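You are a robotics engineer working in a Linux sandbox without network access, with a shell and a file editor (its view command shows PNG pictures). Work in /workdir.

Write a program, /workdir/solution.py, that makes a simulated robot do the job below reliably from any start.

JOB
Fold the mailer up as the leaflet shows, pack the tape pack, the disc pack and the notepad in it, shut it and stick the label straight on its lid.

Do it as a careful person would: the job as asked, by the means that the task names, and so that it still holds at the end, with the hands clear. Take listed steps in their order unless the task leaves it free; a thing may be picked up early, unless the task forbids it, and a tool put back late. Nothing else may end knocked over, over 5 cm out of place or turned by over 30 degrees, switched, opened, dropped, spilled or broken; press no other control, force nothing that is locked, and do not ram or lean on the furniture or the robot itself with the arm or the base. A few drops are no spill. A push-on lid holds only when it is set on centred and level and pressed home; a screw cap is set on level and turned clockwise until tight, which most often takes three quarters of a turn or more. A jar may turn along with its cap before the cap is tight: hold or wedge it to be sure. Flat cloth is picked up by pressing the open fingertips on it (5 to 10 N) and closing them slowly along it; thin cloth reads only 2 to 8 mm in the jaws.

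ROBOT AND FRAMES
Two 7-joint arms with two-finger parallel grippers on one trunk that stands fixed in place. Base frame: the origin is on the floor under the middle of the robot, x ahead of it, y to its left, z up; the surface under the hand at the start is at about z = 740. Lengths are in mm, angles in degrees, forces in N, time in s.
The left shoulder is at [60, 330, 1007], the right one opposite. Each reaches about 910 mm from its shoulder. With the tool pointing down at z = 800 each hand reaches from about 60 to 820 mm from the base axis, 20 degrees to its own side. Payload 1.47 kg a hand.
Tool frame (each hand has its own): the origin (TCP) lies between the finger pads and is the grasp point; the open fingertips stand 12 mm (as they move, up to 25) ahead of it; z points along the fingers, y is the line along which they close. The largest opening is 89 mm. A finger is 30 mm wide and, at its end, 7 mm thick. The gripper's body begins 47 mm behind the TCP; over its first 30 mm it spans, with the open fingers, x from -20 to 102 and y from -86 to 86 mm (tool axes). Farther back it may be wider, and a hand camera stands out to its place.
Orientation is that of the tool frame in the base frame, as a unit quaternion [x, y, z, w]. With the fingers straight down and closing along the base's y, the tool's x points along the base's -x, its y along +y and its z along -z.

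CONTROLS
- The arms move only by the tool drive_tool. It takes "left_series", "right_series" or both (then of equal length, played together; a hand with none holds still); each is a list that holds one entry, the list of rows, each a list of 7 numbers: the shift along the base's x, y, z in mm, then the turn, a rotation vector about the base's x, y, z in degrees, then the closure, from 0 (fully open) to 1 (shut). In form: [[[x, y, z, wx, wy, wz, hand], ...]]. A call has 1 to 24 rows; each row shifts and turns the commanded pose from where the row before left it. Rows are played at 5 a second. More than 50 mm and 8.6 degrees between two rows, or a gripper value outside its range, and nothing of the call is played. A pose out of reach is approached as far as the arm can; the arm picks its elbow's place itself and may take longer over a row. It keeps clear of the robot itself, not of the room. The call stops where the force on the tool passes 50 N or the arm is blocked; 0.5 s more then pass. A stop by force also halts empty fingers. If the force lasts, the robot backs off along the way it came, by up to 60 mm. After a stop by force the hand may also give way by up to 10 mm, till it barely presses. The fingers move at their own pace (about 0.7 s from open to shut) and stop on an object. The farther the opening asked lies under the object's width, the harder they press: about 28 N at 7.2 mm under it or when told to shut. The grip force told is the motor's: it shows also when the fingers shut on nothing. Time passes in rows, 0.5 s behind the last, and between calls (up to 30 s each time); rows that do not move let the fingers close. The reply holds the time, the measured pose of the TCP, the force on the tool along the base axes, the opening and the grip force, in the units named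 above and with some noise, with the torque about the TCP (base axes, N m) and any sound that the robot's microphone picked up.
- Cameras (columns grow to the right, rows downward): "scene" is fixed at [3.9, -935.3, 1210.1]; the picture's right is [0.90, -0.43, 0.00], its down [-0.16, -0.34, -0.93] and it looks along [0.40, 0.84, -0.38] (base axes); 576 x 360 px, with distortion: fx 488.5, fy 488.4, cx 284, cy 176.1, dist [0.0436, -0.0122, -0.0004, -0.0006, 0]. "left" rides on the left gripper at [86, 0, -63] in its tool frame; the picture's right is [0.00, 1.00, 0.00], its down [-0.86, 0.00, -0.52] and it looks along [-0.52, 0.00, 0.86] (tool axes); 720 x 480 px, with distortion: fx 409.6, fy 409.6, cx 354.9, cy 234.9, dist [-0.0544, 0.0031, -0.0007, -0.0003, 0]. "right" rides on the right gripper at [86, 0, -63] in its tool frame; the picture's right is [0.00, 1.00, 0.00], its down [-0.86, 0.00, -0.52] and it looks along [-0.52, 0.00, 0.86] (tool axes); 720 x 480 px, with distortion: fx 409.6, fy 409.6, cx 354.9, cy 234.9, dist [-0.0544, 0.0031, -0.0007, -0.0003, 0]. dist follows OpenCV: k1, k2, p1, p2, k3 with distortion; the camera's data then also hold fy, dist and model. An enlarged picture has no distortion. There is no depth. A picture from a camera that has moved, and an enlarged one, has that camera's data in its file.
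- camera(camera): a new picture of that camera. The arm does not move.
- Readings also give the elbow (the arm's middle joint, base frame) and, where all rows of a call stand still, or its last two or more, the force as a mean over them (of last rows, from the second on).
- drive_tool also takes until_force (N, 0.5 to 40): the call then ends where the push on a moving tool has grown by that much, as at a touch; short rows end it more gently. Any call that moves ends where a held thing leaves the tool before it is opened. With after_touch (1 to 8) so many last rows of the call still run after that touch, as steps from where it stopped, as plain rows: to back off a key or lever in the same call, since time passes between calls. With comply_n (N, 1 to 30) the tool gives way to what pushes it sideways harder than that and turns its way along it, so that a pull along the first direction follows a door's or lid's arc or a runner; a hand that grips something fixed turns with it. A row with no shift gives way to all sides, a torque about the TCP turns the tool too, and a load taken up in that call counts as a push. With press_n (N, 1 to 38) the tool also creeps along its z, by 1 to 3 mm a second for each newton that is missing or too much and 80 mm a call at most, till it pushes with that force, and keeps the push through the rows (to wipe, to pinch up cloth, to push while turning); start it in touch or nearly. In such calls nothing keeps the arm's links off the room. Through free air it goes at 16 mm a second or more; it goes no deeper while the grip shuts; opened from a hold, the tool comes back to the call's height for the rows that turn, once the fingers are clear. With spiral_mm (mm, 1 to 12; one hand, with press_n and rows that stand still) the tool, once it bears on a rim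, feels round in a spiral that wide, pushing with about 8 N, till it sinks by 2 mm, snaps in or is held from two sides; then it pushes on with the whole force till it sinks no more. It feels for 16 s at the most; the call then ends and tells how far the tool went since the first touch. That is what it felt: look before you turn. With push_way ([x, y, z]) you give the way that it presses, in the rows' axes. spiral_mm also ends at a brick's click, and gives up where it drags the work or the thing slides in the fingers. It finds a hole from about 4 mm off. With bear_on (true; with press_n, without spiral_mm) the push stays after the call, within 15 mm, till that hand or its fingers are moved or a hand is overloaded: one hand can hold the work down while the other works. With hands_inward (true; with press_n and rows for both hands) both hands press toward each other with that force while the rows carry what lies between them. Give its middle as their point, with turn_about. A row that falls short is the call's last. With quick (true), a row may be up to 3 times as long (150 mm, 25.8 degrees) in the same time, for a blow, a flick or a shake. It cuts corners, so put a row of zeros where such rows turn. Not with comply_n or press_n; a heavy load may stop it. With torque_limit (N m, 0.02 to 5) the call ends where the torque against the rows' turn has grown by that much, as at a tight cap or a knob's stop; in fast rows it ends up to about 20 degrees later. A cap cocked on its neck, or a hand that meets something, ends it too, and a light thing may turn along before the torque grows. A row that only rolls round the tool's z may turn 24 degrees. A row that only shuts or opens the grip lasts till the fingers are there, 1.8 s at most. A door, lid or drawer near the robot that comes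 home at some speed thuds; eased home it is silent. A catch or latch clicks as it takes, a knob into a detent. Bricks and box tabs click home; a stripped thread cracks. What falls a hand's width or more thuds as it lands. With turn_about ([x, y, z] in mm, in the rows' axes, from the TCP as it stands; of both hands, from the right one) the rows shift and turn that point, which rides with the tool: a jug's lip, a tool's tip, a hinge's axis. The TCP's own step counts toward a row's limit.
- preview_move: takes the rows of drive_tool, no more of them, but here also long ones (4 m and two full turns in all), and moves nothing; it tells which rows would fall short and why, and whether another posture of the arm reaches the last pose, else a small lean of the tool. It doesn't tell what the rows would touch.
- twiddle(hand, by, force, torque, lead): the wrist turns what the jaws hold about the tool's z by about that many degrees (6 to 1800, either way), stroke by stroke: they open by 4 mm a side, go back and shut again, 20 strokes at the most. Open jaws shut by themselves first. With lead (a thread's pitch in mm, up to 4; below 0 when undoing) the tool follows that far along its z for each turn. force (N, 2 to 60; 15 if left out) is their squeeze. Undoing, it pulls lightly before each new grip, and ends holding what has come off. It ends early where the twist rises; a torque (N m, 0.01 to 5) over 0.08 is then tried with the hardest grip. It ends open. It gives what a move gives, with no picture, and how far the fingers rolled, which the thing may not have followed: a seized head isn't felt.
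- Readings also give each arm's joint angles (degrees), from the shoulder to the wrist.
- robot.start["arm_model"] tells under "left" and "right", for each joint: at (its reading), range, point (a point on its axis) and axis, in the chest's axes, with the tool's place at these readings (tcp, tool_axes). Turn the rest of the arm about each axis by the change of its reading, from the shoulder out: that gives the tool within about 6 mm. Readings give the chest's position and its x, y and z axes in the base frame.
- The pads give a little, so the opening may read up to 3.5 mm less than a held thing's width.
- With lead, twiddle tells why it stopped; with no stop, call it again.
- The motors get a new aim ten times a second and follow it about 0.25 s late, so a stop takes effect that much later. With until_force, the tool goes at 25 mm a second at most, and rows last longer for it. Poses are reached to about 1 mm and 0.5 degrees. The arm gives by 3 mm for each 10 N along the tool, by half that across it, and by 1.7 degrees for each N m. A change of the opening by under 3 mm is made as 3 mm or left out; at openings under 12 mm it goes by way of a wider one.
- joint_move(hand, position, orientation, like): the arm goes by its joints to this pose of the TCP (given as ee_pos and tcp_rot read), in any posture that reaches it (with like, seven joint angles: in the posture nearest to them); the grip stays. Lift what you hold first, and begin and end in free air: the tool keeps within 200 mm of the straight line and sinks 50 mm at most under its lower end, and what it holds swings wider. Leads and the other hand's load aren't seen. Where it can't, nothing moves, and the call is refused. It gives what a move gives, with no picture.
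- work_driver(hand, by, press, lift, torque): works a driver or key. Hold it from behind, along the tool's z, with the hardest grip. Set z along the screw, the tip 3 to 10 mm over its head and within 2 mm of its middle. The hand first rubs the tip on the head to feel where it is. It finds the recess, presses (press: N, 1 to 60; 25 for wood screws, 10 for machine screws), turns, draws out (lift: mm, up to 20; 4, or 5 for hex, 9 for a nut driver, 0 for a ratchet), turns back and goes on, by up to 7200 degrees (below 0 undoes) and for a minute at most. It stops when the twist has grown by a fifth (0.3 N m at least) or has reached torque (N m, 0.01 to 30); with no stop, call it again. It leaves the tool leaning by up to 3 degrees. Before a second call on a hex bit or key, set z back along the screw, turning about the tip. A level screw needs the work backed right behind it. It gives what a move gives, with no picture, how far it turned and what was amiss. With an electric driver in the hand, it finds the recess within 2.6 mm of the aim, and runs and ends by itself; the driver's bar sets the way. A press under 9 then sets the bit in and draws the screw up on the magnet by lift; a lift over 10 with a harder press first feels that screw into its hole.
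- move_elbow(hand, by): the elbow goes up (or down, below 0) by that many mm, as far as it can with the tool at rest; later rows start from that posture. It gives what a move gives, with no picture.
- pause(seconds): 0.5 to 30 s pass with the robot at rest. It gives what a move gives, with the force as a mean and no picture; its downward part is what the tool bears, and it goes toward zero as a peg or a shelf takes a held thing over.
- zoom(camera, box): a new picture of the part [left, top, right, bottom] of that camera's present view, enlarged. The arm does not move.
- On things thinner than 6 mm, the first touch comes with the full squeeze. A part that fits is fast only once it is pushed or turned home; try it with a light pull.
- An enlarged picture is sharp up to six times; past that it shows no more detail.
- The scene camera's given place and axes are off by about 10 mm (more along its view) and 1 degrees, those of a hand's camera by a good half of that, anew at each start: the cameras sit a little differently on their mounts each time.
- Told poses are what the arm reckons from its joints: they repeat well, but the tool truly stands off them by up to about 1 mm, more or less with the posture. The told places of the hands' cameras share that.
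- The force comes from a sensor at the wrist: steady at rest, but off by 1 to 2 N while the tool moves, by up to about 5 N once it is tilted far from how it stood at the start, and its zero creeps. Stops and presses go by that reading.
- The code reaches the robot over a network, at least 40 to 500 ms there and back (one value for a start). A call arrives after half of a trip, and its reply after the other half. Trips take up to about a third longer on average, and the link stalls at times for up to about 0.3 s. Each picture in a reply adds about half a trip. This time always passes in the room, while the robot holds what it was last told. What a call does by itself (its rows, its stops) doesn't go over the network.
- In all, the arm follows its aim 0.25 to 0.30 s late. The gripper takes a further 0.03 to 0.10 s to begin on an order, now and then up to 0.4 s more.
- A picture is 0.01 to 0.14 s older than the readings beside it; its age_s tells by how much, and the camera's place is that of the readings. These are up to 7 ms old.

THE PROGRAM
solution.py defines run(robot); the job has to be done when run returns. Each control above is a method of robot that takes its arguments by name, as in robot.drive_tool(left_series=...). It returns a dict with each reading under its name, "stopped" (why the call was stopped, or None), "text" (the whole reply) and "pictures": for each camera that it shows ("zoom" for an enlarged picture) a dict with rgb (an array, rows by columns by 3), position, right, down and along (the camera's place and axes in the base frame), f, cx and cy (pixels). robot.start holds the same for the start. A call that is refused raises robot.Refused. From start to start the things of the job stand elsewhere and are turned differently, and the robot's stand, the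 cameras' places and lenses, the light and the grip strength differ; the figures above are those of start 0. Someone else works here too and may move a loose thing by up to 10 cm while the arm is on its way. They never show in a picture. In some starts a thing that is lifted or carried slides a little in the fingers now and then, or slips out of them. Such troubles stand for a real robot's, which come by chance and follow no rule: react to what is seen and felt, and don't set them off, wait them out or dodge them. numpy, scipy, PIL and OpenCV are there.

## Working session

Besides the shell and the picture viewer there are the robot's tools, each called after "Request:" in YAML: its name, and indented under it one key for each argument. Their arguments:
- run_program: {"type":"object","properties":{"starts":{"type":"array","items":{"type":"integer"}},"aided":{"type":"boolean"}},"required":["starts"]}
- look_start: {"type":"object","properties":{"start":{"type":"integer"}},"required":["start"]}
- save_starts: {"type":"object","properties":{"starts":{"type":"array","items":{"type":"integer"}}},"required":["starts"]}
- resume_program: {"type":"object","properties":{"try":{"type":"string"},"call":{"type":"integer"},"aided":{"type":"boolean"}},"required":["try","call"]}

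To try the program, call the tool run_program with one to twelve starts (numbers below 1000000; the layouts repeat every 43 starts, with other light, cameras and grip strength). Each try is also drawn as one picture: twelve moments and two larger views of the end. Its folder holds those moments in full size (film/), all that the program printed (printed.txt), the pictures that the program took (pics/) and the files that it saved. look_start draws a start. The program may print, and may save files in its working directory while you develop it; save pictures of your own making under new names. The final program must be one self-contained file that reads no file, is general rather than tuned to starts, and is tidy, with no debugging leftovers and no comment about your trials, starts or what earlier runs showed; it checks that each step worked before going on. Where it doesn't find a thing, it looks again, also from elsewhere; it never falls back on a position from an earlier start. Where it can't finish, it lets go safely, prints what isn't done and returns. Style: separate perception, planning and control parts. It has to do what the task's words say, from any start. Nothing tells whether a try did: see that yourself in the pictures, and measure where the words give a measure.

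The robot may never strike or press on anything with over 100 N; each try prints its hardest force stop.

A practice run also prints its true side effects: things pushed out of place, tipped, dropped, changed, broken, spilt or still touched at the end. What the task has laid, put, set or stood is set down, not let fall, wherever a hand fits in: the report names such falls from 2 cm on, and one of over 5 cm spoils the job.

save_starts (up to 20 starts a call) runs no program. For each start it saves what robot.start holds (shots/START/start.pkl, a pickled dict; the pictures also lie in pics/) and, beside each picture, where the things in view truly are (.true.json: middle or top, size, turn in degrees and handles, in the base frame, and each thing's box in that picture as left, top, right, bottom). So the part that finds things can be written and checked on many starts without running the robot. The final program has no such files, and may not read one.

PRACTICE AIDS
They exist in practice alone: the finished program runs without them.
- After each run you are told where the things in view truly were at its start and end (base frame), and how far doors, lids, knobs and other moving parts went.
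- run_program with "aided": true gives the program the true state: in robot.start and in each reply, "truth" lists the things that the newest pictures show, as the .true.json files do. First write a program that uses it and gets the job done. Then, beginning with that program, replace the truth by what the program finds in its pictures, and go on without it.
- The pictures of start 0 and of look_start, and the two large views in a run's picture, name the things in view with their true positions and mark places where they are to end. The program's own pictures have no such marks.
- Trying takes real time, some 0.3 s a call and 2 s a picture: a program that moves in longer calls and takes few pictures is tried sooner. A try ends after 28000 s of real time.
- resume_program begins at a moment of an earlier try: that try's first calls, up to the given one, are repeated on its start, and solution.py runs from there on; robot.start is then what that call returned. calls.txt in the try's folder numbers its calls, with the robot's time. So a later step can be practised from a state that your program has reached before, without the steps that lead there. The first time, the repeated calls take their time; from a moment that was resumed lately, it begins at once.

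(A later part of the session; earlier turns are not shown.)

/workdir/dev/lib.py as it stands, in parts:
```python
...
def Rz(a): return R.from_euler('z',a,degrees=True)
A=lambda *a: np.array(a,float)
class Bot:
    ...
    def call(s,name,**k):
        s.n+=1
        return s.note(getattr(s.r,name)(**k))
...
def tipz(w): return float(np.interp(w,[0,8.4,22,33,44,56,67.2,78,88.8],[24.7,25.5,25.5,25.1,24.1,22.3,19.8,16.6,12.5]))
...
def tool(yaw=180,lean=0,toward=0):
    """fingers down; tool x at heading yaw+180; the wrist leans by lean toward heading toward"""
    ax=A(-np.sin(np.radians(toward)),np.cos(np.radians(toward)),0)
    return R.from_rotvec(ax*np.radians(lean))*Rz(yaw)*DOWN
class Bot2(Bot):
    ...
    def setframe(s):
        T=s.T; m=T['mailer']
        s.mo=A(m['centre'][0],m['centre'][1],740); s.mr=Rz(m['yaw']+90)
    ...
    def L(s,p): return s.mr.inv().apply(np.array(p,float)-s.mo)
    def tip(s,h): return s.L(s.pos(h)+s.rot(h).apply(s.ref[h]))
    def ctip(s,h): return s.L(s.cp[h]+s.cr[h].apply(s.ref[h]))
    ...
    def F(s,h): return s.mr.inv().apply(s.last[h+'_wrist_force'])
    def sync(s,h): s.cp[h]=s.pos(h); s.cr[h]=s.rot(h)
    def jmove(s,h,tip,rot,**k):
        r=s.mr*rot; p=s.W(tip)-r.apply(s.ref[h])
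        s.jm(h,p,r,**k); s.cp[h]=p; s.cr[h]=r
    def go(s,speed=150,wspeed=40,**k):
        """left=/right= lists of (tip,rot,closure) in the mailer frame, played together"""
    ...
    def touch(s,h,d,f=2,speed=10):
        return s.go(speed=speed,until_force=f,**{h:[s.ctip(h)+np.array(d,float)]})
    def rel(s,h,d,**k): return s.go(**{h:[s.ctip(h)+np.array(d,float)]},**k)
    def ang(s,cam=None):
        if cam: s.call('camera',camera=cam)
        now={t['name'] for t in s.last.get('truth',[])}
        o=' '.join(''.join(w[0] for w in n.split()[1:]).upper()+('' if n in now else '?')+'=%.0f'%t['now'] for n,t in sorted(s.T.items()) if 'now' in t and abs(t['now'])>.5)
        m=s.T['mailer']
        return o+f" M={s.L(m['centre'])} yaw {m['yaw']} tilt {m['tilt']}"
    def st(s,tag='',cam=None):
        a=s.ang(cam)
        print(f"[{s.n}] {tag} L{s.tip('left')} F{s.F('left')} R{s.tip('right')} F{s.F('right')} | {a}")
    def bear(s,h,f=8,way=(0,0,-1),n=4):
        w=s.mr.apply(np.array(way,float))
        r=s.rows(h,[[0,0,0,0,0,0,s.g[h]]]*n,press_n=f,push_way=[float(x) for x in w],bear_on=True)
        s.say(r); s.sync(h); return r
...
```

Request:
run_program:
  starts: [5]
  aided: true

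```text
start 5: the program ran to its end; ended at 28 s after 21 calls; force stops 0; side effects: parcel is still touched; picture: runs/009_start5/film.png
truly, at the start (base frame, mm): mailer middle [486.0, -121.0, 741.0], turned -93.0 degrees; tape pack middle [420.0, 291.0, 756.0], turned -91.0 degrees; mailer inside top [490.0, -121.0, 743.0], turned -93.0 degrees; disc pack middle [520.0, 284.0, 756.0], turned -98.0 degrees; notepad middle [620.0, 277.0, 756.0], turned -89.0 degrees; label middle [393.0, -451.0, 815.0], turned -116.0 degrees; mailer right front ear middle [382.0, -243.0, 741.0], turned to -0.0 degrees (shut 90.0, open 0.0); mailer front wall middle [388.0, -115.0, 741.0], turned to 0.0 degrees (shut 90.0, open 0.0); mailer right outer wall middle [477.0, -261.0, 741.0], turned to 0.0 degrees (shut 90.0, open 0.0); mailer right wall top middle [475.0, -300.0, 741.0], turned to 0.0 degrees (shut 90.0, open 0.0); mailer right inner wall middle [473.0, -340.0, 741.0], turned to 0.0 degrees (shut 90.0, open 0.0); mailer right back ear middle [575.0, -254.0, 741.0], turned to 0.0 degrees (shut 90.0, open 0.0); mailer back wall middle [584.0, -127.0, 741.0], turned to -0.0 degrees (shut 90.0, open 0.0); mailer left front ear middle [397.0, 12.0, 741.0], turned to -0.0 degrees (shut 90.0, open 0.0); goods board middle [520.0, 284.0, 744.0], turned -94.0 degrees; mailer left inner wall middle [498.0, 98.0, 741.0], turned to 0.0 degrees (shut 90.0, open 0.0)
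truly, at the end (base frame, mm): mailer middle [487.0, -121.0, 741.0], turned -93.0 degrees; tape pack middle [420.0, 291.0, 756.0], turned -91.0 degrees; mailer inside top [491.0, -122.0, 743.0], turned -93.0 degrees; disc pack middle [520.0, 284.0, 756.0], turned -98.0 degrees; notepad middle [620.0, 277.0, 756.0], turned -89.0 degrees; label middle [393.0, -451.0, 815.0], turned -116.0 degrees; mailer left outer wall middle [495.0, 18.0, 742.0], turned to 0.0 degrees (shut 90.0, open 0.0); mailer front wall middle [389.0, -116.0, 742.0], turned to 1.2 degrees (shut 90.0, open 0.0); mailer left wall top middle [497.0, 58.0, 742.0], turned to -0.0 degrees (shut 90.0, open 0.0); mailer left back ear middle [590.0, 1.0, 742.0], turned to 0.0 degrees (shut 90.0, open 0.0); mailer left front ear middle [397.0, 11.0, 742.0], turned to 0.0 degrees (shut 90.0, open 0.0); mailer right front ear middle [383.0, -243.0, 742.0], turned to 0.0 degrees (shut 90.0, open 0.0); mailer back wall middle [585.0, -127.0, 741.0], turned to -0.0 degrees (shut 90.0, open 0.0); mailer left inner wall middle [499.0, 97.0, 742.0], turned to -0.0 degrees (shut 90.0, open 0.0); mailer right outer wall middle [479.0, -261.0, 742.0], turned to -0.0 degrees (shut 90.0, open 0.0); mailer right wall top middle [477.0, -301.0, 741.0], turned to 0.0 degrees (shut 90.0, open 0.0)
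truly, parts that move: mailer right front ear turns from 90 (shut) to 0 (open) degrees: -0 at the start, -0 to -0 on the way, 0 at the end; mailer front wall turns from 90 (shut) to 0 (open) degrees: 0 at the start, 0 to 1.2 on the way, 1.2 at the end; mailer right outer wall turns from 90 (shut) to 0 (open) degrees: 0 at the start, 0 to 0 on the way, -0 at the end; mailer right wall top turns from 90 (shut) to 0 (open) degrees: 0 at the start, 0 to 0 on the way, 0 at the end; mailer right inner wall turns from 90 (shut) to 0 (open) degrees: 0 at the start, 0 to 0 on the way, 0 at the end; mailer right back ear turns from 90 (shut) to 0 (open) degrees: 0 at the start, 0 to 0 on the way, 0 at the end; mailer back wall turns from 90 (shut) to 0 (open) degrees: -0 at the start, -0 to -0 on the way, -0 at the end; mailer left front ear turns from 90 (shut) to 0 (open) degrees: -0 at the start, -0 to -0 on the way, 0 at the end
[4] table L[ 0.2 70.5 13.9] F[-0.   0.5  0.1] R[-139.9  -29.8   -0.2] F[-0.   0.6  0.5] |  M=[0. 0. 1.] yaw -93.0 tilt 0
[7] hold L[ 1.2 70.1  8.3] F[-4.   3.1 12.6] R[-140.1  -30.     0. ] F[-0.   0.6  0.2] |  M=[0. 0. 1.] yaw -93.0 tilt 0
[8] edge L[ 1.5 70.   8.3] F[-3.3  2.8 12.4] R[-134.3  -30.     0.1] F[-0.1  0.4  0.5] |  M=[0. 0. 1.] yaw -93.0 tilt 0
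[9] edge L[ 1.7 70.   8.3] F[-3.1  2.6 12.4] R[-133.9  -30.2    0.1] F[-1.7  0.1  0.5] |  M=[0. 0. 1.] yaw -93.0 tilt 0
[10] a3 L[ 2.  69.7  8. ] F[-2.4  2.2 12. ] R[-133.4  -30.2    4.2] F[-0.3  0.7  0.4] | FW=1 M=[1.  0.1 1. ] yaw -93.0 tilt 0
[11] a6 L[ 2.  69.7  8.1] F[-1.3  1.3 11.8] R[-133.5  -30.5    7.4] F[-0.   0.4  0.2] | FW=1 M=[1.  0.1 1. ] yaw -93.0 tilt 0
[12] a10 L[ 2.  69.7  8.1] F[-1.3  1.3 11.6] R[-132.5  -30.5   12.3] F[-0.2  0.5  0.5] | FW=1 M=[1.  0.1 1. ] yaw -93.0 tilt 0
[13] a15 L[ 2.  69.7  8.1] F[-1.4  1.1 11.8] R[-130.3  -30.5   19.4] F[0.1 0.6 0.3] | FW=1 M=[1.  0.1 1. ] yaw -93.0 tilt 0
[14] a20 L[ 2.  69.7  8.1] F[-1.5  1.2 11.7] R[-128.5  -30.3   25.2] F[-0.   0.6  0.3] | FW=1 M=[1.  0.1 1. ] yaw -93.0 tilt 0
[15] a30 L[ 2.  69.7  8.1] F[-1.4  1.3 11.5] R[-123.3  -29.9   36.3] F[0.3 0.6 0.6] | FW=1 M=[1.  0.1 1. ] yaw -93.0 tilt 0
[16] a45 L[ 2.  69.7  8.1] F[-1.4  1.3 11.7] R[-112.2  -30.3   51.5] F[-0.3  0.3  0.2] | FW=1 M=[1.  0.1 1. ] yaw -93.0 tilt 0
[17] a60 L[ 1.9 69.7  8.1] F[-1.5  1.3 11.8] R[-96.5 -30.4  63. ] F[-0.2  0.9  0.5] | FW=1 M=[1.  0.1 1. ] yaw -93.0 tilt 0
[18]  L[ 1.9 69.7  8.1] F[-1.5  1.3 11.8] R[-96.5 -30.4  63. ] F[-0.2  0.9  0.5] | FW=1 M=[1.  0.1 1. ] yaw -93.0 tilt 0
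[21] released L[ 2.  69.6  8.1] F[-1.2  1.5 11.6] R[-136.3  -31.1   63.5] F[0.3 0.6 0.5] | FW=1 M=[1.  0.1 1. ] yaw -93.0 tilt 0
```

```bash
cd /workdir; cat > solution.py <<'EOF'
import sys; sys.path.insert(0,'/workdir/dev')
from lib import *
def run(robot):
    b=Bot2(robot); b.mo=A(486,-121,740); b.mr=Rz(-3); b.g={'left':0,'right':0}
    b.ref['left']=A(0,0,12.5)
    rot=tool(90,4,180)
    sy=np.sign(rot.apply([0,1,0])[0]); b.ref['right']=A(0,-sy*44.4,12.5)
    def pr(tag=''): print(tag,np.round(b.tip('right'),1),b.F('right'),np.round(b.ctip('right'),1),b.F('left'),b.ang())
    for i in range(3):
        b.rel('right',[1,0,0]); pr()
    p0=b.ctip('right'); r=73
    for a in (1,2,3,4,6,8,10,15,20,30,45,60):
        t=np.radians(a)
        b.go(speed=30,right=[p0+[r*(1-np.cos(t)),0,r*np.sin(t)]]); pr(a)
    b.st('','scene')
    b.call('zoom',camera='scene',box=[150,100,420,300])
    b.rel('right',[-40,0,0]); b.st('released','scene')
EOF
```

```text
(no output)
```

Request:
resume_program:
  try: "runs/009_start5"
  call: 9
  aided: true

```text
start 5: the program ran to its end; ended at 34 s after 19 calls; force stops 0; side effects: parcel is still touched; picture: runs/010_start5/film.png
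truly, at the start (base frame, mm): mailer middle [486.0, -121.0, 741.0], turned -93.0 degrees; tape pack middle [420.0, 291.0, 756.0], turned -91.0 degrees; mailer inside top [490.0, -121.0, 743.0], turned -93.0 degrees; disc pack middle [520.0, 284.0, 756.0], turned -98.0 degrees; notepad middle [620.0, 277.0, 756.0], turned -89.0 degrees; label middle [393.0, -451.0, 815.0], turned -116.0 degrees; mailer right front ear middle [382.0, -243.0, 741.0], turned to -0.0 degrees (shut 90.0, open 0.0); mailer front wall middle [388.0, -115.0, 741.0], turned to 0.0 degrees (shut 90.0, open 0.0); mailer right outer wall middle [477.0, -261.0, 741.0], turned to 0.0 degrees (shut 90.0, open 0.0); mailer right wall top middle [475.0, -300.0, 741.0], turned to 0.0 degrees (shut 90.0, open 0.0); mailer right inner wall middle [473.0, -340.0, 741.0], turned to 0.0 degrees (shut 90.0, open 0.0); mailer right back ear middle [575.0, -254.0, 741.0], turned to 0.0 degrees (shut 90.0, open 0.0); mailer back wall middle [584.0, -127.0, 741.0], turned to -0.0 degrees (shut 90.0, open 0.0); mailer left front ear middle [397.0, 12.0, 741.0], turned to -0.0 degrees (shut 90.0, open 0.0); goods board middle [520.0, 284.0, 744.0], turned -94.0 degrees; mailer left inner wall middle [498.0, 98.0, 741.0], turned to 0.0 degrees (shut 90.0, open 0.0)
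truly, at the end (base frame, mm): mailer middle [489.0, -121.0, 741.0], turned -93.0 degrees; tape pack middle [420.0, 291.0, 756.0], turned -91.0 degrees; mailer inside top [493.0, -121.0, 743.0], turned -93.0 degrees; disc pack middle [520.0, 284.0, 756.0], turned -98.0 degrees; notepad middle [620.0, 277.0, 756.0], turned -89.0 degrees; label middle [393.0, -451.0, 815.0], turned -116.0 degrees; mailer left outer wall middle [496.0, 19.0, 742.0], turned to 0.0 degrees (shut 90.0, open 0.0); mailer front wall middle [391.0, -116.0, 742.0], turned to 0.6 degrees (shut 90.0, open 0.0); mailer left wall top middle [498.0, 58.0, 742.0], turned to -0.0 degrees (shut 90.0, open 0.0); mailer left back ear middle [592.0, 1.0, 742.0], turned to 0.0 degrees (shut 90.0, open 0.0); mailer left front ear middle [399.0, 11.0, 742.0], turned to 0.0 degrees (shut 90.0, open 0.0); mailer back wall middle [587.0, -126.0, 741.0], turned to -0.0 degrees (shut 90.0, open 0.0); mailer right front ear middle [386.0, -244.0, 742.0], turned to 0.0 degrees (shut 90.0, open 0.0); mailer left inner wall middle [500.0, 98.0, 742.0], turned to -0.0 degrees (shut 90.0, open 0.0); mailer right outer wall middle [482.0, -261.0, 741.0], turned to -0.0 degrees (shut 90.0, open 0.0); mailer right wall top middle [480.0, -301.0, 741.0], turned to 0.0 degrees (shut 90.0, open 0.0)
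truly, parts that move: mailer right front ear turns from 90 (shut) to 0 (open) degrees: -0 at the start, -0 to -0 on the way, 0 at the end; mailer front wall turns from 90 (shut) to 0 (open) degrees: 0 at the start, 0 to 3.4 on the way, 0.6 at the end; mailer right outer wall turns from 90 (shut) to 0 (open) degrees: 0 at the start, 0 to 0 on the way, -0 at the end; mailer right wall top turns from 90 (shut) to 0 (open) degrees: 0 at the start, 0 to 0 on the way, 0 at the end; mailer right inner wall turns from 90 (shut) to 0 (open) degrees: 0 at the start, 0 to 0 on the way, 0 at the end; mailer right back ear turns from 90 (shut) to 0 (open) degrees: 0 at the start, 0 to 0 on the way, 0 at the end; mailer back wall turns from 90 (shut) to 0 (open) degrees: -0 at the start, -0 to -0 on the way, -0 at the end; mailer left front ear turns from 90 (shut) to 0 (open) degrees: -0 at the start, -0 to -0 on the way, 0 at the end
 [-133.4  -30.5    0.2] [-2.4 -0.4  0.4] [-132.9  -30.2    0.2] [-2.3  2.2 11.8]  M=[1.  0.1 1. ] yaw -93.0 tilt 0
 [-132.4  -31.     0.2] [-3.3 -1.   0.7] [-131.9  -30.2    0.2] [-0.4  0.9  9.9]  M=[2.  0.1 1. ] yaw -93.0 tilt 0
 [-131.4  -30.8    0.5] [-3.5 -1.7  0.6] [-130.9  -30.2    0.2] [-0.8  1.4 11.3]  M=[3.  0.2 1. ] yaw -93.0 tilt 0
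1 [-131.3  -30.7    1. ] [-3.2 -0.4 -0.1] [-130.9  -30.2    1.5] [-0.6  1.3 11.2] FW=1 M=[3.  0.2 1. ] yaw -93.0 tilt 0
2 [-131.2  -30.8    2.6] [-2.8 -0.  -0.3] [-130.8  -30.2    2.8] [-0.8  1.3 11.3] FW=2 M=[3.  0.2 1. ] yaw -93.0 tilt 0
3 [-131.1  -30.8    3.1] [-2.8 -0.1 -0.4] [-130.8  -30.2    4. ] [-0.7  1.2 11.1] FW=2 M=[3.  0.2 1. ] yaw -93.0 tilt 0
4 [-131.1  -31.     4.6] [-2.7 -0.2 -0.6] [-130.7  -30.2    5.3] [-0.8  1.3 11.2] FW=3 M=[3.  0.2 1. ] yaw -93.0 tilt 0
6 [-130.3  -30.6    7.5] [-0.6  1.1  0. ] [-130.5  -30.2    7.8] [-1.1  1.3 11.5] FW=1 M=[3.  0.2 1. ] yaw -93.0 tilt 0
8 [-129.7  -30.3   10.2] [-0.3  0.6  0.5] [-130.2  -30.2   10.4] [-0.7  1.2 11.1] FW=1 M=[3.  0.2 1. ] yaw -93.0 tilt 0
10 [-128.8  -30.1   12.6] [-0.1  0.9  0.6] [-129.8  -30.2   12.9] [-0.9  1.3 11.4] FW=1 M=[3.  0.2 1. ] yaw -93.0 tilt 0
15 [-127.8  -30.4   19.3] [-0.   0.3  0.3] [-128.4  -30.2   19.1] [-0.8  1.3 11. ] FW=1 M=[3.  0.2 1. ] yaw -93.0 tilt 0
20 [-125.8  -30.1   25.2] [0.3 0.9 0.4] [-126.5  -30.2   25.2] [-0.8  1.2 11.2] FW=1 M=[3.  0.2 1. ] yaw -93.0 tilt 0
30 [-120.5  -30.6   36.4] [-0.   0.7  0.2] [-121.1  -30.2   36.7] [-0.8  1.2 11.2] FW=1 M=[3.  0.2 1. ] yaw -93.0 tilt 0
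45 [-108.7  -30.8   52. ] [0.2 0.5 0.7] [-109.5  -30.2   51.8] [-1.   1.4 11.3] FW=1 M=[3.  0.2 1. ] yaw -93.0 tilt 0
60 [-93.5 -31.   63.2] [0.2 1.1 0.5] [-94.4 -30.2  63.4] [-1.1  1.3 11.4] FW=1 M=[3.  0.2 1. ] yaw -93.0 tilt 0
[16]  L[ 2.9 69.7  8.2] F[-1.1  1.3 11.4] R[-93.5 -31.   63.2] F[0.2 1.1 0.5] | FW=1 M=[3.  0.2 1. ] yaw -93.0 tilt 0
[19] released L[ 2.9 69.7  8.2] F[-0.6  1.3 11.3] R[-133.8  -30.5   63.2] F[0.1 0.7 0.5] | FW=1 M=[3.  0.2 1. ] yaw -93.0 tilt 0
```

```bash
cd /workdir; cat > solution.py <<'EOF'
import sys; sys.path.insert(0,'/workdir/dev')
from lib import *
def run(robot):
    b=Bot2(robot); b.mo=A(486,-121,740); b.mr=Rz(-3); b.g={'left':0,'right':0}
    b.ref['left']=A(0,0,12.5)
    rot=tool(90,4,180)
    sy=np.sign(rot.apply([0,1,0])[0]); b.ref['right']=A(0,-sy*44.4,12.5)
    def pr(tag=''): print(tag,np.round(b.tip('right'),1),b.F('right'),np.round(b.tip('left'),1),b.F('left'),b.ang())
    b.bear('left',25); pr()
    w=[float(x) for x in b.mr.apply([1,0,0])]
    b.rel('right',[0,0,0],press_n=8,push_way=w); b.sync('right'); pr()
    for dz in (1.5,1.5,2,2,3,3,5,5,10,10):
        b.rel('right',[0,0,dz],speed=10,press_n=8,push_way=w); b.sync('right'); pr(dz)
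        if b.T['mailer front wall']['now']<1 and b.tip('right')[2]>6: break
    b.st('','scene')
    b.call('zoom',camera='scene',box=[150,100,420,300])
    b.rel('right',[-40,0,0]); b.st('released','scene')
EOF
```

```text
(no output)
```

Request:
resume_program:
  try: "runs/009_start5"
  call: 9
  aided: true

```text
start 5: the program ran to its end; ended at 27 s after 12 calls; force stops 0; side effects: parcel is still touched; picture: runs/011_start5/film.png
truly, at the start (base frame, mm): mailer middle [486.0, -121.0, 741.0], turned -93.0 degrees; tape pack middle [420.0, 291.0, 756.0], turned -91.0 degrees; mailer inside top [490.0, -121.0, 743.0], turned -93.0 degrees; disc pack middle [520.0, 284.0, 756.0], turned -98.0 degrees; notepad middle [620.0, 277.0, 756.0], turned -89.0 degrees; label middle [393.0, -451.0, 815.0], turned -116.0 degrees; mailer right front ear middle [382.0, -243.0, 741.0], turned to -0.0 degrees (shut 90.0, open 0.0); mailer front wall middle [388.0, -115.0, 741.0], turned to 0.0 degrees (shut 90.0, open 0.0); mailer right outer wall middle [477.0, -261.0, 741.0], turned to 0.0 degrees (shut 90.0, open 0.0); mailer right wall top middle [475.0, -300.0, 741.0], turned to 0.0 degrees (shut 90.0, open 0.0); mailer right inner wall middle [473.0, -340.0, 741.0], turned to 0.0 degrees (shut 90.0, open 0.0); mailer right back ear middle [575.0, -254.0, 741.0], turned to 0.0 degrees (shut 90.0, open 0.0); mailer back wall middle [584.0, -127.0, 741.0], turned to -0.0 degrees (shut 90.0, open 0.0); mailer left front ear middle [397.0, 12.0, 741.0], turned to -0.0 degrees (shut 90.0, open 0.0); goods board middle [520.0, 284.0, 744.0], turned -94.0 degrees; mailer left inner wall middle [498.0, 98.0, 741.0], turned to 0.0 degrees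 (shut 90.0, open 0.0)
truly, at the end (base frame, mm): mailer middle [491.0, -122.0, 741.0], turned -92.0 degrees; tape pack middle [420.0, 291.0, 756.0], turned -91.0 degrees; mailer inside top [495.0, -122.0, 743.0], turned -92.0 degrees; notepad middle [620.0, 277.0, 756.0], turned -89.0 degrees; label middle [393.0, -451.0, 815.0], turned -116.0 degrees; mailer front wall middle [393.0, -118.0, 742.0], turned to 0.0 degrees (shut 90.0, open 0.0); mailer left outer wall middle [496.0, 18.0, 742.0], turned to 0.0 degrees (shut 90.0, open 0.0); mailer left wall top middle [498.0, 58.0, 742.0], turned to -0.0 degrees (shut 90.0, open 0.0); mailer right front ear middle [389.0, -245.0, 742.0], turned to 0.0 degrees (shut 90.0, open 0.0); mailer left back ear middle [592.0, 2.0, 742.0], turned to 0.0 degrees (shut 90.0, open 0.0); mailer left front ear middle [399.0, 10.0, 742.0], turned to 0.0 degrees (shut 90.0, open 0.0); mailer back wall middle [589.0, -125.0, 742.0], turned to 0.0 degrees (shut 90.0, open 0.0); mailer left inner wall middle [499.0, 97.0, 742.0], turned to -0.0 degrees (shut 90.0, open 0.0); mailer right outer wall middle [485.0, -261.0, 742.0], turned to 0.0 degrees (shut 90.0, open 0.0); mailer right wall top middle [484.0, -301.0, 742.0], turned to 0.0 degrees (shut 90.0, open 0.0); mailer left lid wing middle [690.0, -10.0, 742.0], turned to 0.0 degrees (shut 90.0, open 0.0)
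truly, parts that move: mailer right front ear turns from 90 (shut) to 0 (open) degrees: -0 at the start, -0 to -0 on the way, 0 at the end; mailer front wall turns from 90 (shut) to 0 (open) degrees: 0 at the start, 0 to 6.3 on the way, 0 at the end; mailer right outer wall turns from 90 (shut) to 0 (open) degrees: 0 at the start, 0 to 0 on the way, 0 at the end; mailer right wall top turns from 90 (shut) to 0 (open) degrees: 0 at the start, 0 to 0 on the way, 0 at the end; mailer right inner wall turns from 90 (shut) to 0 (open) degrees: 0 at the start, 0 to 0 on the way, 0 at the end; mailer right back ear turns from 90 (shut) to 0 (open) degrees: 0 at the start, 0 to 0 on the way, 0 at the end; mailer back wall turns from 90 (shut) to 0 (open) degrees: -0 at the start, -0 to -0 on the way, 0 at the end; mailer left front ear turns from 90 (shut) to 0 (open) degrees: -0 at the start, -0 to -0 on the way, 0 at the end
 [-133.7  -30.1    0.4] [-1.2 -0.1  0.2] [ 2.2 69.6  7.6] [-7.4  5.1 26.6]  M=[1.  0.1 1. ] yaw -93.0 tilt 0
 [-132.5  -30.8    0.1] [-4.5 -0.8  1. ] [ 2.8 69.6  7.9] [-5.8  4.5 25.6]  M=[ 2.  -0.9  1. ] yaw -93.0 tilt 0
1.5 [-131.6  -31.     0.8] [-4.7 -2.   0.3] [ 3.3 69.5  7.9] [-4.9  3.9 25.4]  M=[ 2.  -0.9  1. ] yaw -93.0 tilt 0
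1.5 [-131.2  -31.1    2.4] [-5.5 -2.3 -0.1] [ 3.7 69.4  7.7] [-4.2  3.6 24.9] FW=2 M=[ 3.  -0.8  1. ] yaw -93.0 tilt 0
2 [-130.7  -31.3    4.4] [-5.7 -2.1  0.2] [ 3.9 69.5  7.7] [-3.7  3.3 24.7] FW=3 M=[ 3.  -0.8  1. ] yaw -93.0 tilt 0
2 [-129.5  -31.4    5.8] [-5.3 -1.8 -0.1] [ 4.3 69.3  7.6] [-3.2  3.1 24.3] FW=4 M=[ 4.  -0.8  1. ] yaw -93.0 tilt 0
3 [-128.8  -31.2    8.7] [-6.2 -1.8 -0.7] [ 4.3 69.3  7.6] [-3.   2.8 24.1] FW=6 M=[ 4.  -0.8  1. ] yaw -92.0 tilt 0
3 [-124.8  -29.7   13.2] [0.5 0.6 0.6] [ 4.4 69.2  7.5] [-3.   3.  23.9]  M=[ 5.  -0.7  1. ] yaw -92.0 tilt 0
[9]  L[ 4.4 69.2  7.5] F[-3.   3.  23.9] R[-124.8  -29.7   13.2] F[0.5 0.6 0.6] |  M=[ 5.  -0.7  1. ] yaw -92.0 tilt 0
[12] released L[ 4.3 69.2  7.5] F[-2.7  2.8 23.6] R[-164.8  -31.    12.8] F[-0.   0.6  0.3] |  M=[ 5.  -0.7  1. ] yaw -92.0 tilt 0
```

```bash
cd /workdir; cat > solution.py <<'EOF'
import sys; sys.path.insert(0,'/workdir/dev')
from lib import *
def run(robot):
    b=Bot2(robot); b.setframe()
    def pr(tag=''): print(b.n,tag,np.round(b.tip('right'),1),b.F('right'),np.round(b.tip('left'),1),b.F('left'),b.ang())
    b.ref['left']=A(0,0,12.5)
    b.jmove('left',[0,70,100],tool(270,25,90))
    rot=tool(90,2.5,180)
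    sy=np.sign(rot.apply([0,1,0])[0]); b.ref['right']=A(0,-sy*44.4,12.5)
    b.jmove('right',[-138,-20,100],rot)
    b.go(left=[[0,70,14]],right=[[-138,-20,6]])
    b.touch('right',[0,0,-12]); pr('table')
    b.rel('right',[0,0,-.7]); pr()
    b.touch('left',[0,0,-20]); b.bear('left',22,(-.35,.2,-1)); b.st('hold','scene')
    b.touch('right',[10,0,0],5); pr('edge')
    b.rel('right',[2.5,0,-.5]); pr('edge')
    p0=b.ctip('right'); r=73
    def arc(a): t=np.radians(a); return p0+[r*(1-np.cos(t)),0,r*np.sin(t)]
    b.go(speed=100,right=[arc(a) for a in (4,10,16)]); pr()
    b.go(speed=100,right=[arc(a) for a in (23,30)]); pr()
    b.go(speed=100,right=[arc(a) for a in (37,45)]); pr()
    b.rel('right',[-30,0,0],speed=20); pr('released')
EOF
```

```text
(no output)
```

Request:
run_program:
  starts: [5]
  aided: true

```text
start 5: the program ran to its end; ended at 25 s after 14 calls; force stops 0; side effects: parcel is still touched; picture: runs/012_start5/film.png
truly, at the start (base frame, mm): mailer middle [486.0, -121.0, 741.0], turned -93.0 degrees; tape pack middle [420.0, 291.0, 756.0], turned -91.0 degrees; mailer inside top [490.0, -121.0, 743.0], turned -93.0 degrees; disc pack middle [520.0, 284.0, 756.0], turned -98.0 degrees; notepad middle [620.0, 277.0, 756.0], turned -89.0 degrees; label middle [393.0, -451.0, 815.0], turned -116.0 degrees; mailer right front ear middle [382.0, -243.0, 741.0], turned to -0.0 degrees (shut 90.0, open 0.0); mailer front wall middle [388.0, -115.0, 741.0], turned to 0.0 degrees (shut 90.0, open 0.0); mailer right outer wall middle [477.0, -261.0, 741.0], turned to 0.0 degrees (shut 90.0, open 0.0); mailer right wall top middle [475.0, -300.0, 741.0], turned to 0.0 degrees (shut 90.0, open 0.0); mailer right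 inner wall middle [473.0, -340.0, 741.0], turned to 0.0 degrees (shut 90.0, open 0.0); mailer right back ear middle [575.0, -254.0, 741.0], turned to 0.0 degrees (shut 90.0, open 0.0); mailer back wall middle [584.0, -127.0, 741.0], turned to -0.0 degrees (shut 90.0, open 0.0); mailer left front ear middle [397.0, 12.0, 741.0], turned to -0.0 degrees (shut 90.0, open 0.0); goods board middle [520.0, 284.0, 744.0], turned -94.0 degrees; mailer left inner wall middle [498.0, 98.0, 741.0], turned to 0.0 degrees (shut 90.0, open 0.0)
truly, at the end (base frame, mm): mailer middle [486.0, -121.0, 741.0], turned -93.0 degrees; tape pack middle [420.0, 291.0, 756.0], turned -91.0 degrees; mailer inside top [490.0, -121.0, 743.0], turned -93.0 degrees; disc pack middle [520.0, 284.0, 756.0], turned -98.0 degrees; notepad middle [620.0, 277.0, 756.0], turned -89.0 degrees; label middle [393.0, -451.0, 815.0], turned -116.0 degrees; mailer left outer wall middle [494.0, 19.0, 742.0], turned to 0.0 degrees (shut 90.0, open 0.0); mailer front wall middle [389.0, -116.0, 742.0], turned to 0.0 degrees (shut 90.0, open 0.0); mailer left wall top middle [496.0, 59.0, 742.0], turned to -0.0 degrees (shut 90.0, open 0.0); mailer left back ear middle [590.0, 1.0, 742.0], turned to 0.0 degrees (shut 90.0, open 0.0); mailer left front ear middle [397.0, 12.0, 742.0], turned to 0.0 degrees (shut 90.0, open 0.0); mailer right front ear middle [383.0, -243.0, 742.0], turned to 0.0 degrees (shut 90.0, open 0.0); mailer back wall middle [584.0, -126.0, 742.0], turned to 0.0 degrees (shut 90.0, open 0.0); mailer left inner wall middle [498.0, 98.0, 742.0], turned to -0.0 degrees (shut 90.0, open 0.0); mailer right outer wall middle [479.0, -261.0, 742.0], turned to 0.0 degrees (shut 90.0, open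 0.0); mailer right wall top middle [477.0, -301.0, 742.0], turned to 0.0 degrees (shut 90.0, open 0.0)
truly, parts that move: mailer right front ear turns from 90 (shut) to 0 (open) degrees: -0 at the start, -0 to -0 on the way, 0 at the end; mailer front wall turns from 90 (shut) to 0 (open) degrees: 0 at the start, 0 to 0 on the way, 0 at the end; mailer right outer wall turns from 90 (shut) to 0 (open) degrees: 0 at the start, 0 to 0 on the way, 0 at the end; mailer right wall top turns from 90 (shut) to 0 (open) degrees: 0 at the start, 0 to 0 on the way, 0 at the end; mailer right inner wall turns from 90 (shut) to 0 (open) degrees: 0 at the start, 0 to 0 on the way, 0 at the end; mailer right back ear turns from 90 (shut) to 0 (open) degrees: 0 at the start, 0 to 0 on the way, 0 at the end; mailer back wall turns from 90 (shut) to 0 (open) degrees: -0 at the start, -0 to -0 on the way, 0 at the end; mailer left front ear turns from 90 (shut) to 0 (open) degrees: -0 at the start, -0 to -0 on the way, 0 at the end
4 table [-137.9  -20.7   -0.1] [0.2 0.7 0.9] [ 0.1 70.1 13.9] [-0.   0.4  0.2]  M=[0. 0. 1.] yaw -93.0 tilt 0
5  [-137.9  -20.7   -0.2] [ 0.  -0.6  3.1] [ 0.1 70.1 13.9] [-0.   0.3  0.1]  M=[0. 0. 1.] yaw -93.0 tilt 0
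[8] hold L[-0.4 70.2  8.2] F[-1.   0.7 22.2] R[-138.   -20.1   -0.3] F[0.1 0.8 0.5] |  M=[0. 0. 1.] yaw -93.0 tilt 0
9 edge [-134.8  -20.3    0.4] [-0.1  0.3  0.7] [-0.4 70.2  8.2] [-1.8  1.4 24.3]  M=[0. 0. 1.] yaw -93.0 tilt 0
10 edge [-134.5  -20.6   -0.3] [-5.5 -0.5  2.5] [-0.3 70.2  8.2] [-1.6  1.1 23.9]  M=[0. 0. 1.] yaw -93.0 tilt 0
11  [-129.6  -20.4   19.8] [-0.   0.6  0.1] [-0.1 70.2  8.2] [-1.8  1.1 24.2]  M=[0. 0. 1.] yaw -93.0 tilt 0
12  [-121.8  -20.8   36.3] [-0.1  0.4  0.6] [-0.1 70.2  8.2] [-1.8  1.1 24.2]  M=[0. 0. 1.] yaw -93.0 tilt 0
13  [-110.2  -19.9   51.9] [0.2 0.5 0.8] [-0.1 70.2  8.1] [-1.8  1.  24.2]  M=[0. 0. 1.] yaw -93.0 tilt 0
14 released [-140.2  -20.6   51.6] [0.4 0.6 0.5] [-0.2 70.1  8.1] [-1.5  1.  24. ]  M=[0. 0. 1.] yaw -93.0 tilt 0
```

```bash
cd /workdir; cat > solution.py <<'EOF'
import sys; sys.path.insert(0,'/workdir/dev')
from lib import *
def run(robot):
    b=Bot2(robot); b.mo=A(486,-121,740); b.mr=Rz(-3); b.g={'left':0,'right':0}
    b.ref['left']=A(0,0,12.5)
    rot=tool(90,2.5,180)
    sy=np.sign(rot.apply([0,1,0])[0]); b.ref['right']=A(0,-sy*44.4,12.5)
    def pr(tag=''): print(tag,np.round(b.tip('right'),1),b.F('right'),np.round(b.tip('left'),1),b.F('left'),'FW',b.T['mailer front wall']['now'],b.L(b.T['mailer']['centre']))
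    b.bear('left',34,(-.5,.2,-1)); pr()
    def way(a): return [float(x) for x in b.mr.apply([np.cos(np.radians(a)),0,-np.sin(np.radians(a))])]
    b.go(right=[b.ctip('right')]*5,press_n=14,push_way=way(0)); b.sync('right'); pr()
    a=0
    for da in (1.5,1.5,2,2,3,3,4,5,5,5,5,10,10):
        m=np.radians(a+da/2); d=73*np.radians(da)*A(np.sin(m),0,np.cos(m))
        b.rel('right',d,speed=10,press_n=14,push_way=way(a+da/2)); b.sync('right'); a+=da; pr(a)
        if b.T['mailer front wall']['now']<a-8: break
    b.st('','scene')
    b.rel('right',[-40,0,0],speed=20); b.st('released')
EOF
```

```text
(no output)
```

Request:
resume_program:
  try: "runs/012_start5"
  call: 10
  aided: true

```text
start 5: the program ran to its end; ended at 41 s after 17 calls; force stops 0; side effects: parcel is still touched; picture: runs/013_start5/film.png
truly, at the start (base frame, mm): mailer middle [486.0, -121.0, 741.0], turned -93.0 degrees; tape pack middle [420.0, 291.0, 756.0], turned -91.0 degrees; mailer inside top [490.0, -121.0, 743.0], turned -93.0 degrees; disc pack middle [520.0, 284.0, 756.0], turned -98.0 degrees; notepad middle [620.0, 277.0, 756.0], turned -89.0 degrees; label middle [393.0, -451.0, 815.0], turned -116.0 degrees; mailer right front ear middle [382.0, -243.0, 741.0], turned to -0.0 degrees (shut 90.0, open 0.0); mailer front wall middle [388.0, -115.0, 741.0], turned to 0.0 degrees (shut 90.0, open 0.0); mailer right outer wall middle [477.0, -261.0, 741.0], turned to 0.0 degrees (shut 90.0, open 0.0); mailer right wall top middle [475.0, -300.0, 741.0], turned to 0.0 degrees (shut 90.0, open 0.0); mailer right inner wall middle [473.0, -340.0, 741.0], turned to 0.0 degrees (shut 90.0, open 0.0); mailer right back ear middle [575.0, -254.0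, 741.0], turned to 0.0 degrees (shut 90.0, open 0.0); mailer back wall middle [584.0, -127.0, 741.0], turned to -0.0 degrees (shut 90.0, open 0.0); mailer left front ear middle [397.0, 12.0, 741.0], turned to -0.0 degrees (shut 90.0, open 0.0); goods board middle [520.0, 284.0, 744.0], turned -94.0 degrees; mailer left inner wall middle [498.0, 98.0, 741.0], turned to 0.0 degrees (shut 90.0, open 0.0)
truly, at the end (base frame, mm): mailer middle [493.0, -120.0, 741.0], turned -91.0 degrees; tape pack middle [420.0, 291.0, 756.0], turned -91.0 degrees; mailer inside top [497.0, -120.0, 743.0], turned -91.0 degrees; disc pack middle [520.0, 284.0, 756.0], turned -98.0 degrees; notepad middle [620.0, 277.0, 756.0], turned -89.0 degrees; label middle [393.0, -451.0, 815.0], turned -116.0 degrees; mailer front wall middle [399.0, -118.0, 758.0], turned to 26.2 degrees (shut 90.0, open 0.0); mailer left outer wall middle [496.0, 20.0, 742.0], turned to 0.0 degrees (shut 90.0, open 0.0); mailer left front ear middle [403.0, 10.0, 757.0], turned to 0.0 degrees (shut 90.0, open 0.0); mailer left wall top middle [497.0, 60.0, 742.0], turned to -0.0 degrees (shut 90.0, open 0.0); mailer left back ear middle [592.0, 6.0, 742.0], turned to 0.0 degrees (shut 90.0, open 0.0); mailer right front ear middle [397.0, -245.0, 757.0], turned to 0.0 degrees (shut 90.0, open 0.0); mailer back wall middle [591.0, -122.0, 741.0], turned to 0.0 degrees (shut 90.0, open 0.0); mailer left inner wall middle [498.0, 99.0, 742.0], turned to -0.0 degrees (shut 90.0, open 0.0); mailer right outer wall middle [490.0, -260.0, 742.0], turned to 0.0 degrees (shut 90.0, open 0.0); mailer right wall top middle [489.0, -300.0, 742.0], turned to 0.0 degrees (shut 90.0, open 0.0)
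truly, parts that move: mailer right front ear turns from 90 (shut) to 0 (open) degrees: -0 at the start, -0 to -0 on the way, 0 at the end; mailer front wall turns from 90 (shut) to 0 (open) degrees: 0 at the start, 0 to 59.1 on the way, 26.2 at the end; mailer right outer wall turns from 90 (shut) to 0 (open) degrees: 0 at the start, 0 to 0 on the way, 0 at the end; mailer right wall top turns from 90 (shut) to 0 (open) degrees: 0 at the start, 0 to 0 on the way, 0 at the end; mailer right inner wall turns from 90 (shut) to 0 (open) degrees: 0 at the start, 0 to 0 on the way, 0 at the end; mailer right back ear turns from 90 (shut) to 0 (open) degrees: 0 at the start, 0 to 0 on the way, 0 at the end; mailer back wall turns from 90 (shut) to 0 (open) degrees: -0 at the start, -0 to -0 on the way, 0 at the end; mailer left front ear turns from 90 (shut) to 0 (open) degrees: -0 at the start, -0 to -0 on the way, 0 at the end
 [-134.4  -20.1   -0.2] [-4.8 -0.6  2.3] [-1.7 69.6  7.8] [-1.6  0.4 38.1] FW 0.0 [0. 0. 1.]
 [-132.9  -20.9   -0.1] [-12.5  -1.7   4.8] [-1.7 69.7  7.6] [-1.4  0.3 37.8] FW 0.0 [1.  0.1 1. ]
1.5 [-132.5  -21.2    0.2] [-11.2  -2.1   1.4] [-1.6 69.8  7.6] [-1.5  0.2 37.8] FW 0.3 [1.  0.1 1. ]
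3.0 [-131.3  -21.9    1.9] [-10.7  -1.2   0.7] [-1.4 69.9  7.5] [-1.3 -0.1 37.1] FW 1.5 [2.  0.1 1. ]
5.0 [-129.8  -22.3    4. ] [-11.3  -1.5  -0.1] [-1.2 69.8  7.4] [-1.4 -0.1 37.2] FW 3.2 [2.9 1.2 1. ]
7.0 [-128.9  -22.7    6.3] [-12.7  -2.3   0. ] [-1.  69.7  7.3] [-1.2 -0.5 36.8] FW 5.0 [3.9 1.2 1. ]
10.0 [-127.6  -22.8   10. ] [-12.8  -2.6   0.2] [-0.9 69.8  7. ] [-1.4 -0.1 37.5] FW 7.9 [4.9 1.3 1. ]
13.0 [-126.5  -23.1   13. ] [-13.5  -2.7  -0.2] [-0.7 69.8  7. ] [-1.  -0.4 36.9] FW 10.3 [5.9 1.3 1. ]
17.0 [-124.9  -23.1   18.3] [-14.6  -4.3   0.4] [-0.7 69.8  6.9] [ 1.  -0.8 36.2] FW 14.6 [5.9 1.3 1. ]
22.0 [-122.1  -23.    23.7] [-14.2  -4.3   1.4] [-0.4 70.   6.9] [ 0.7 -0.8 36.3] FW 18.9 [6.9 1.4 1. ]
27.0 [-119.2  -22.9   30.3] [-14.2  -4.2   2.8] [-0.2 69.8  7. ] [ 0.9 -0.9 36.2] FW 24.2 [6.9 1.4 1. ]
32.0 [-115.8  -22.6   36.7] [-15.1  -4.4   4.7] [-0.1 69.8  7. ] [ 1.  -0.8 36. ] FW 29.8 [6.9 1.4 1. ]
37.0 [-111.3  -22.5   43.4] [-11.4  -4.9   4.8] [-0.1 69.9  7. ] [ 0.9 -0.8 36. ] FW 36.4 [6.9 1.4 1. ]
47.0 [-101.8  -22.1   53.7] [-11.4  -3.4   7.7] [-0.1 69.9  7. ] [ 1.3 -0.8 35.9] FW 47.6 [6.9 1.4 1. ]
57.0 [-90.1 -21.7  62.7] [-8.5 -3.7  8.4] [-0.  69.9  7. ] [ 1.1 -0.7 36.1] FW 59.0 [6.9 1.4 1. ]
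[16]  L[-0.  69.9  7. ] F[ 1.1 -0.7 36.1] R[-90.1 -21.7  62.7] F[-8.5 -3.7  8.4] | FW=59 M=[6.9 1.4 1. ] yaw -91.0 tilt 0
[17] released L[-0.  69.9  7. ] F[ 1.  -0.6 36.2] R[-127.7  -19.7   59.1] F[-0.   0.5  0.5] | FW=26 M=[6.9 1.4 1. ] yaw -91.0 tilt 0
```

```bash
cd /workdir; tail -2 runs/013_start5/calls.txt
cat > solution.py <<'EOF'
import sys; sys.path.insert(0,'/workdir/dev')
from lib import *
def run(robot):
    b=Bot2(robot); b.mo=A(493,-120,740); b.mr=Rz(-1); b.g={'left':0,'right':0}
    def pr(tag=''): print(tag,np.round(b.tip('right'),1),b.F('right'),b.F('left'),'FW',b.T['mailer front wall']['now'],b.L(b.T['mailer']['centre']))
    b.go(left=[b.ctip('left')+[0,0,80]],right=[b.ctip('right')+[-20,0,60]])
    b.go(left=[([45,50,60],tool(270,25,45),1)],right=[([-160,-40,100],tool(90,0,0),1)])
    b.go(left=[[45,50,12]],right=[[-160,-40,15]])
    b.touch('left',[0,0,-20]); b.bear('left',25,(-.35,.2,-1)); b.st('hold','scene')
    def P(a,r=52):
        t=np.radians(a); return A(-61.5-r*np.cos(t)-1.5*np.sin(t)-6,-40,1.5+r*np.sin(t)-1.5*np.cos(t))
    b.go(right=[[-130,-40,22],[-110,-40,38],[-90,-40,45]],speed=50); pr()
    last=75
    for a in (80,105,125,150,172):
        b.go(right=[P(x) for x in np.arange(last,a+.1,5)],speed=50); b.rel('right',[0,0,0]); pr(a)
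        b.call('pause',seconds=2); pr('held')
        back=np.arange(a,50,-10)
        for x in back[1:]:
            b.go(right=[P(x) if x>75 else A(-90-(75-x),-40,45)],speed=50); pr('   back %d'%x)
            if abs(b.F('right')[0])<.35 and x<a-25: break
        last=max(x,75)
        b.call('pause',seconds=3); pr('rest')
    b.call('pause',seconds=20); pr('rest')
EOF
```

```text
26 38.6 s camera
27 41.2 s drive_tool
```

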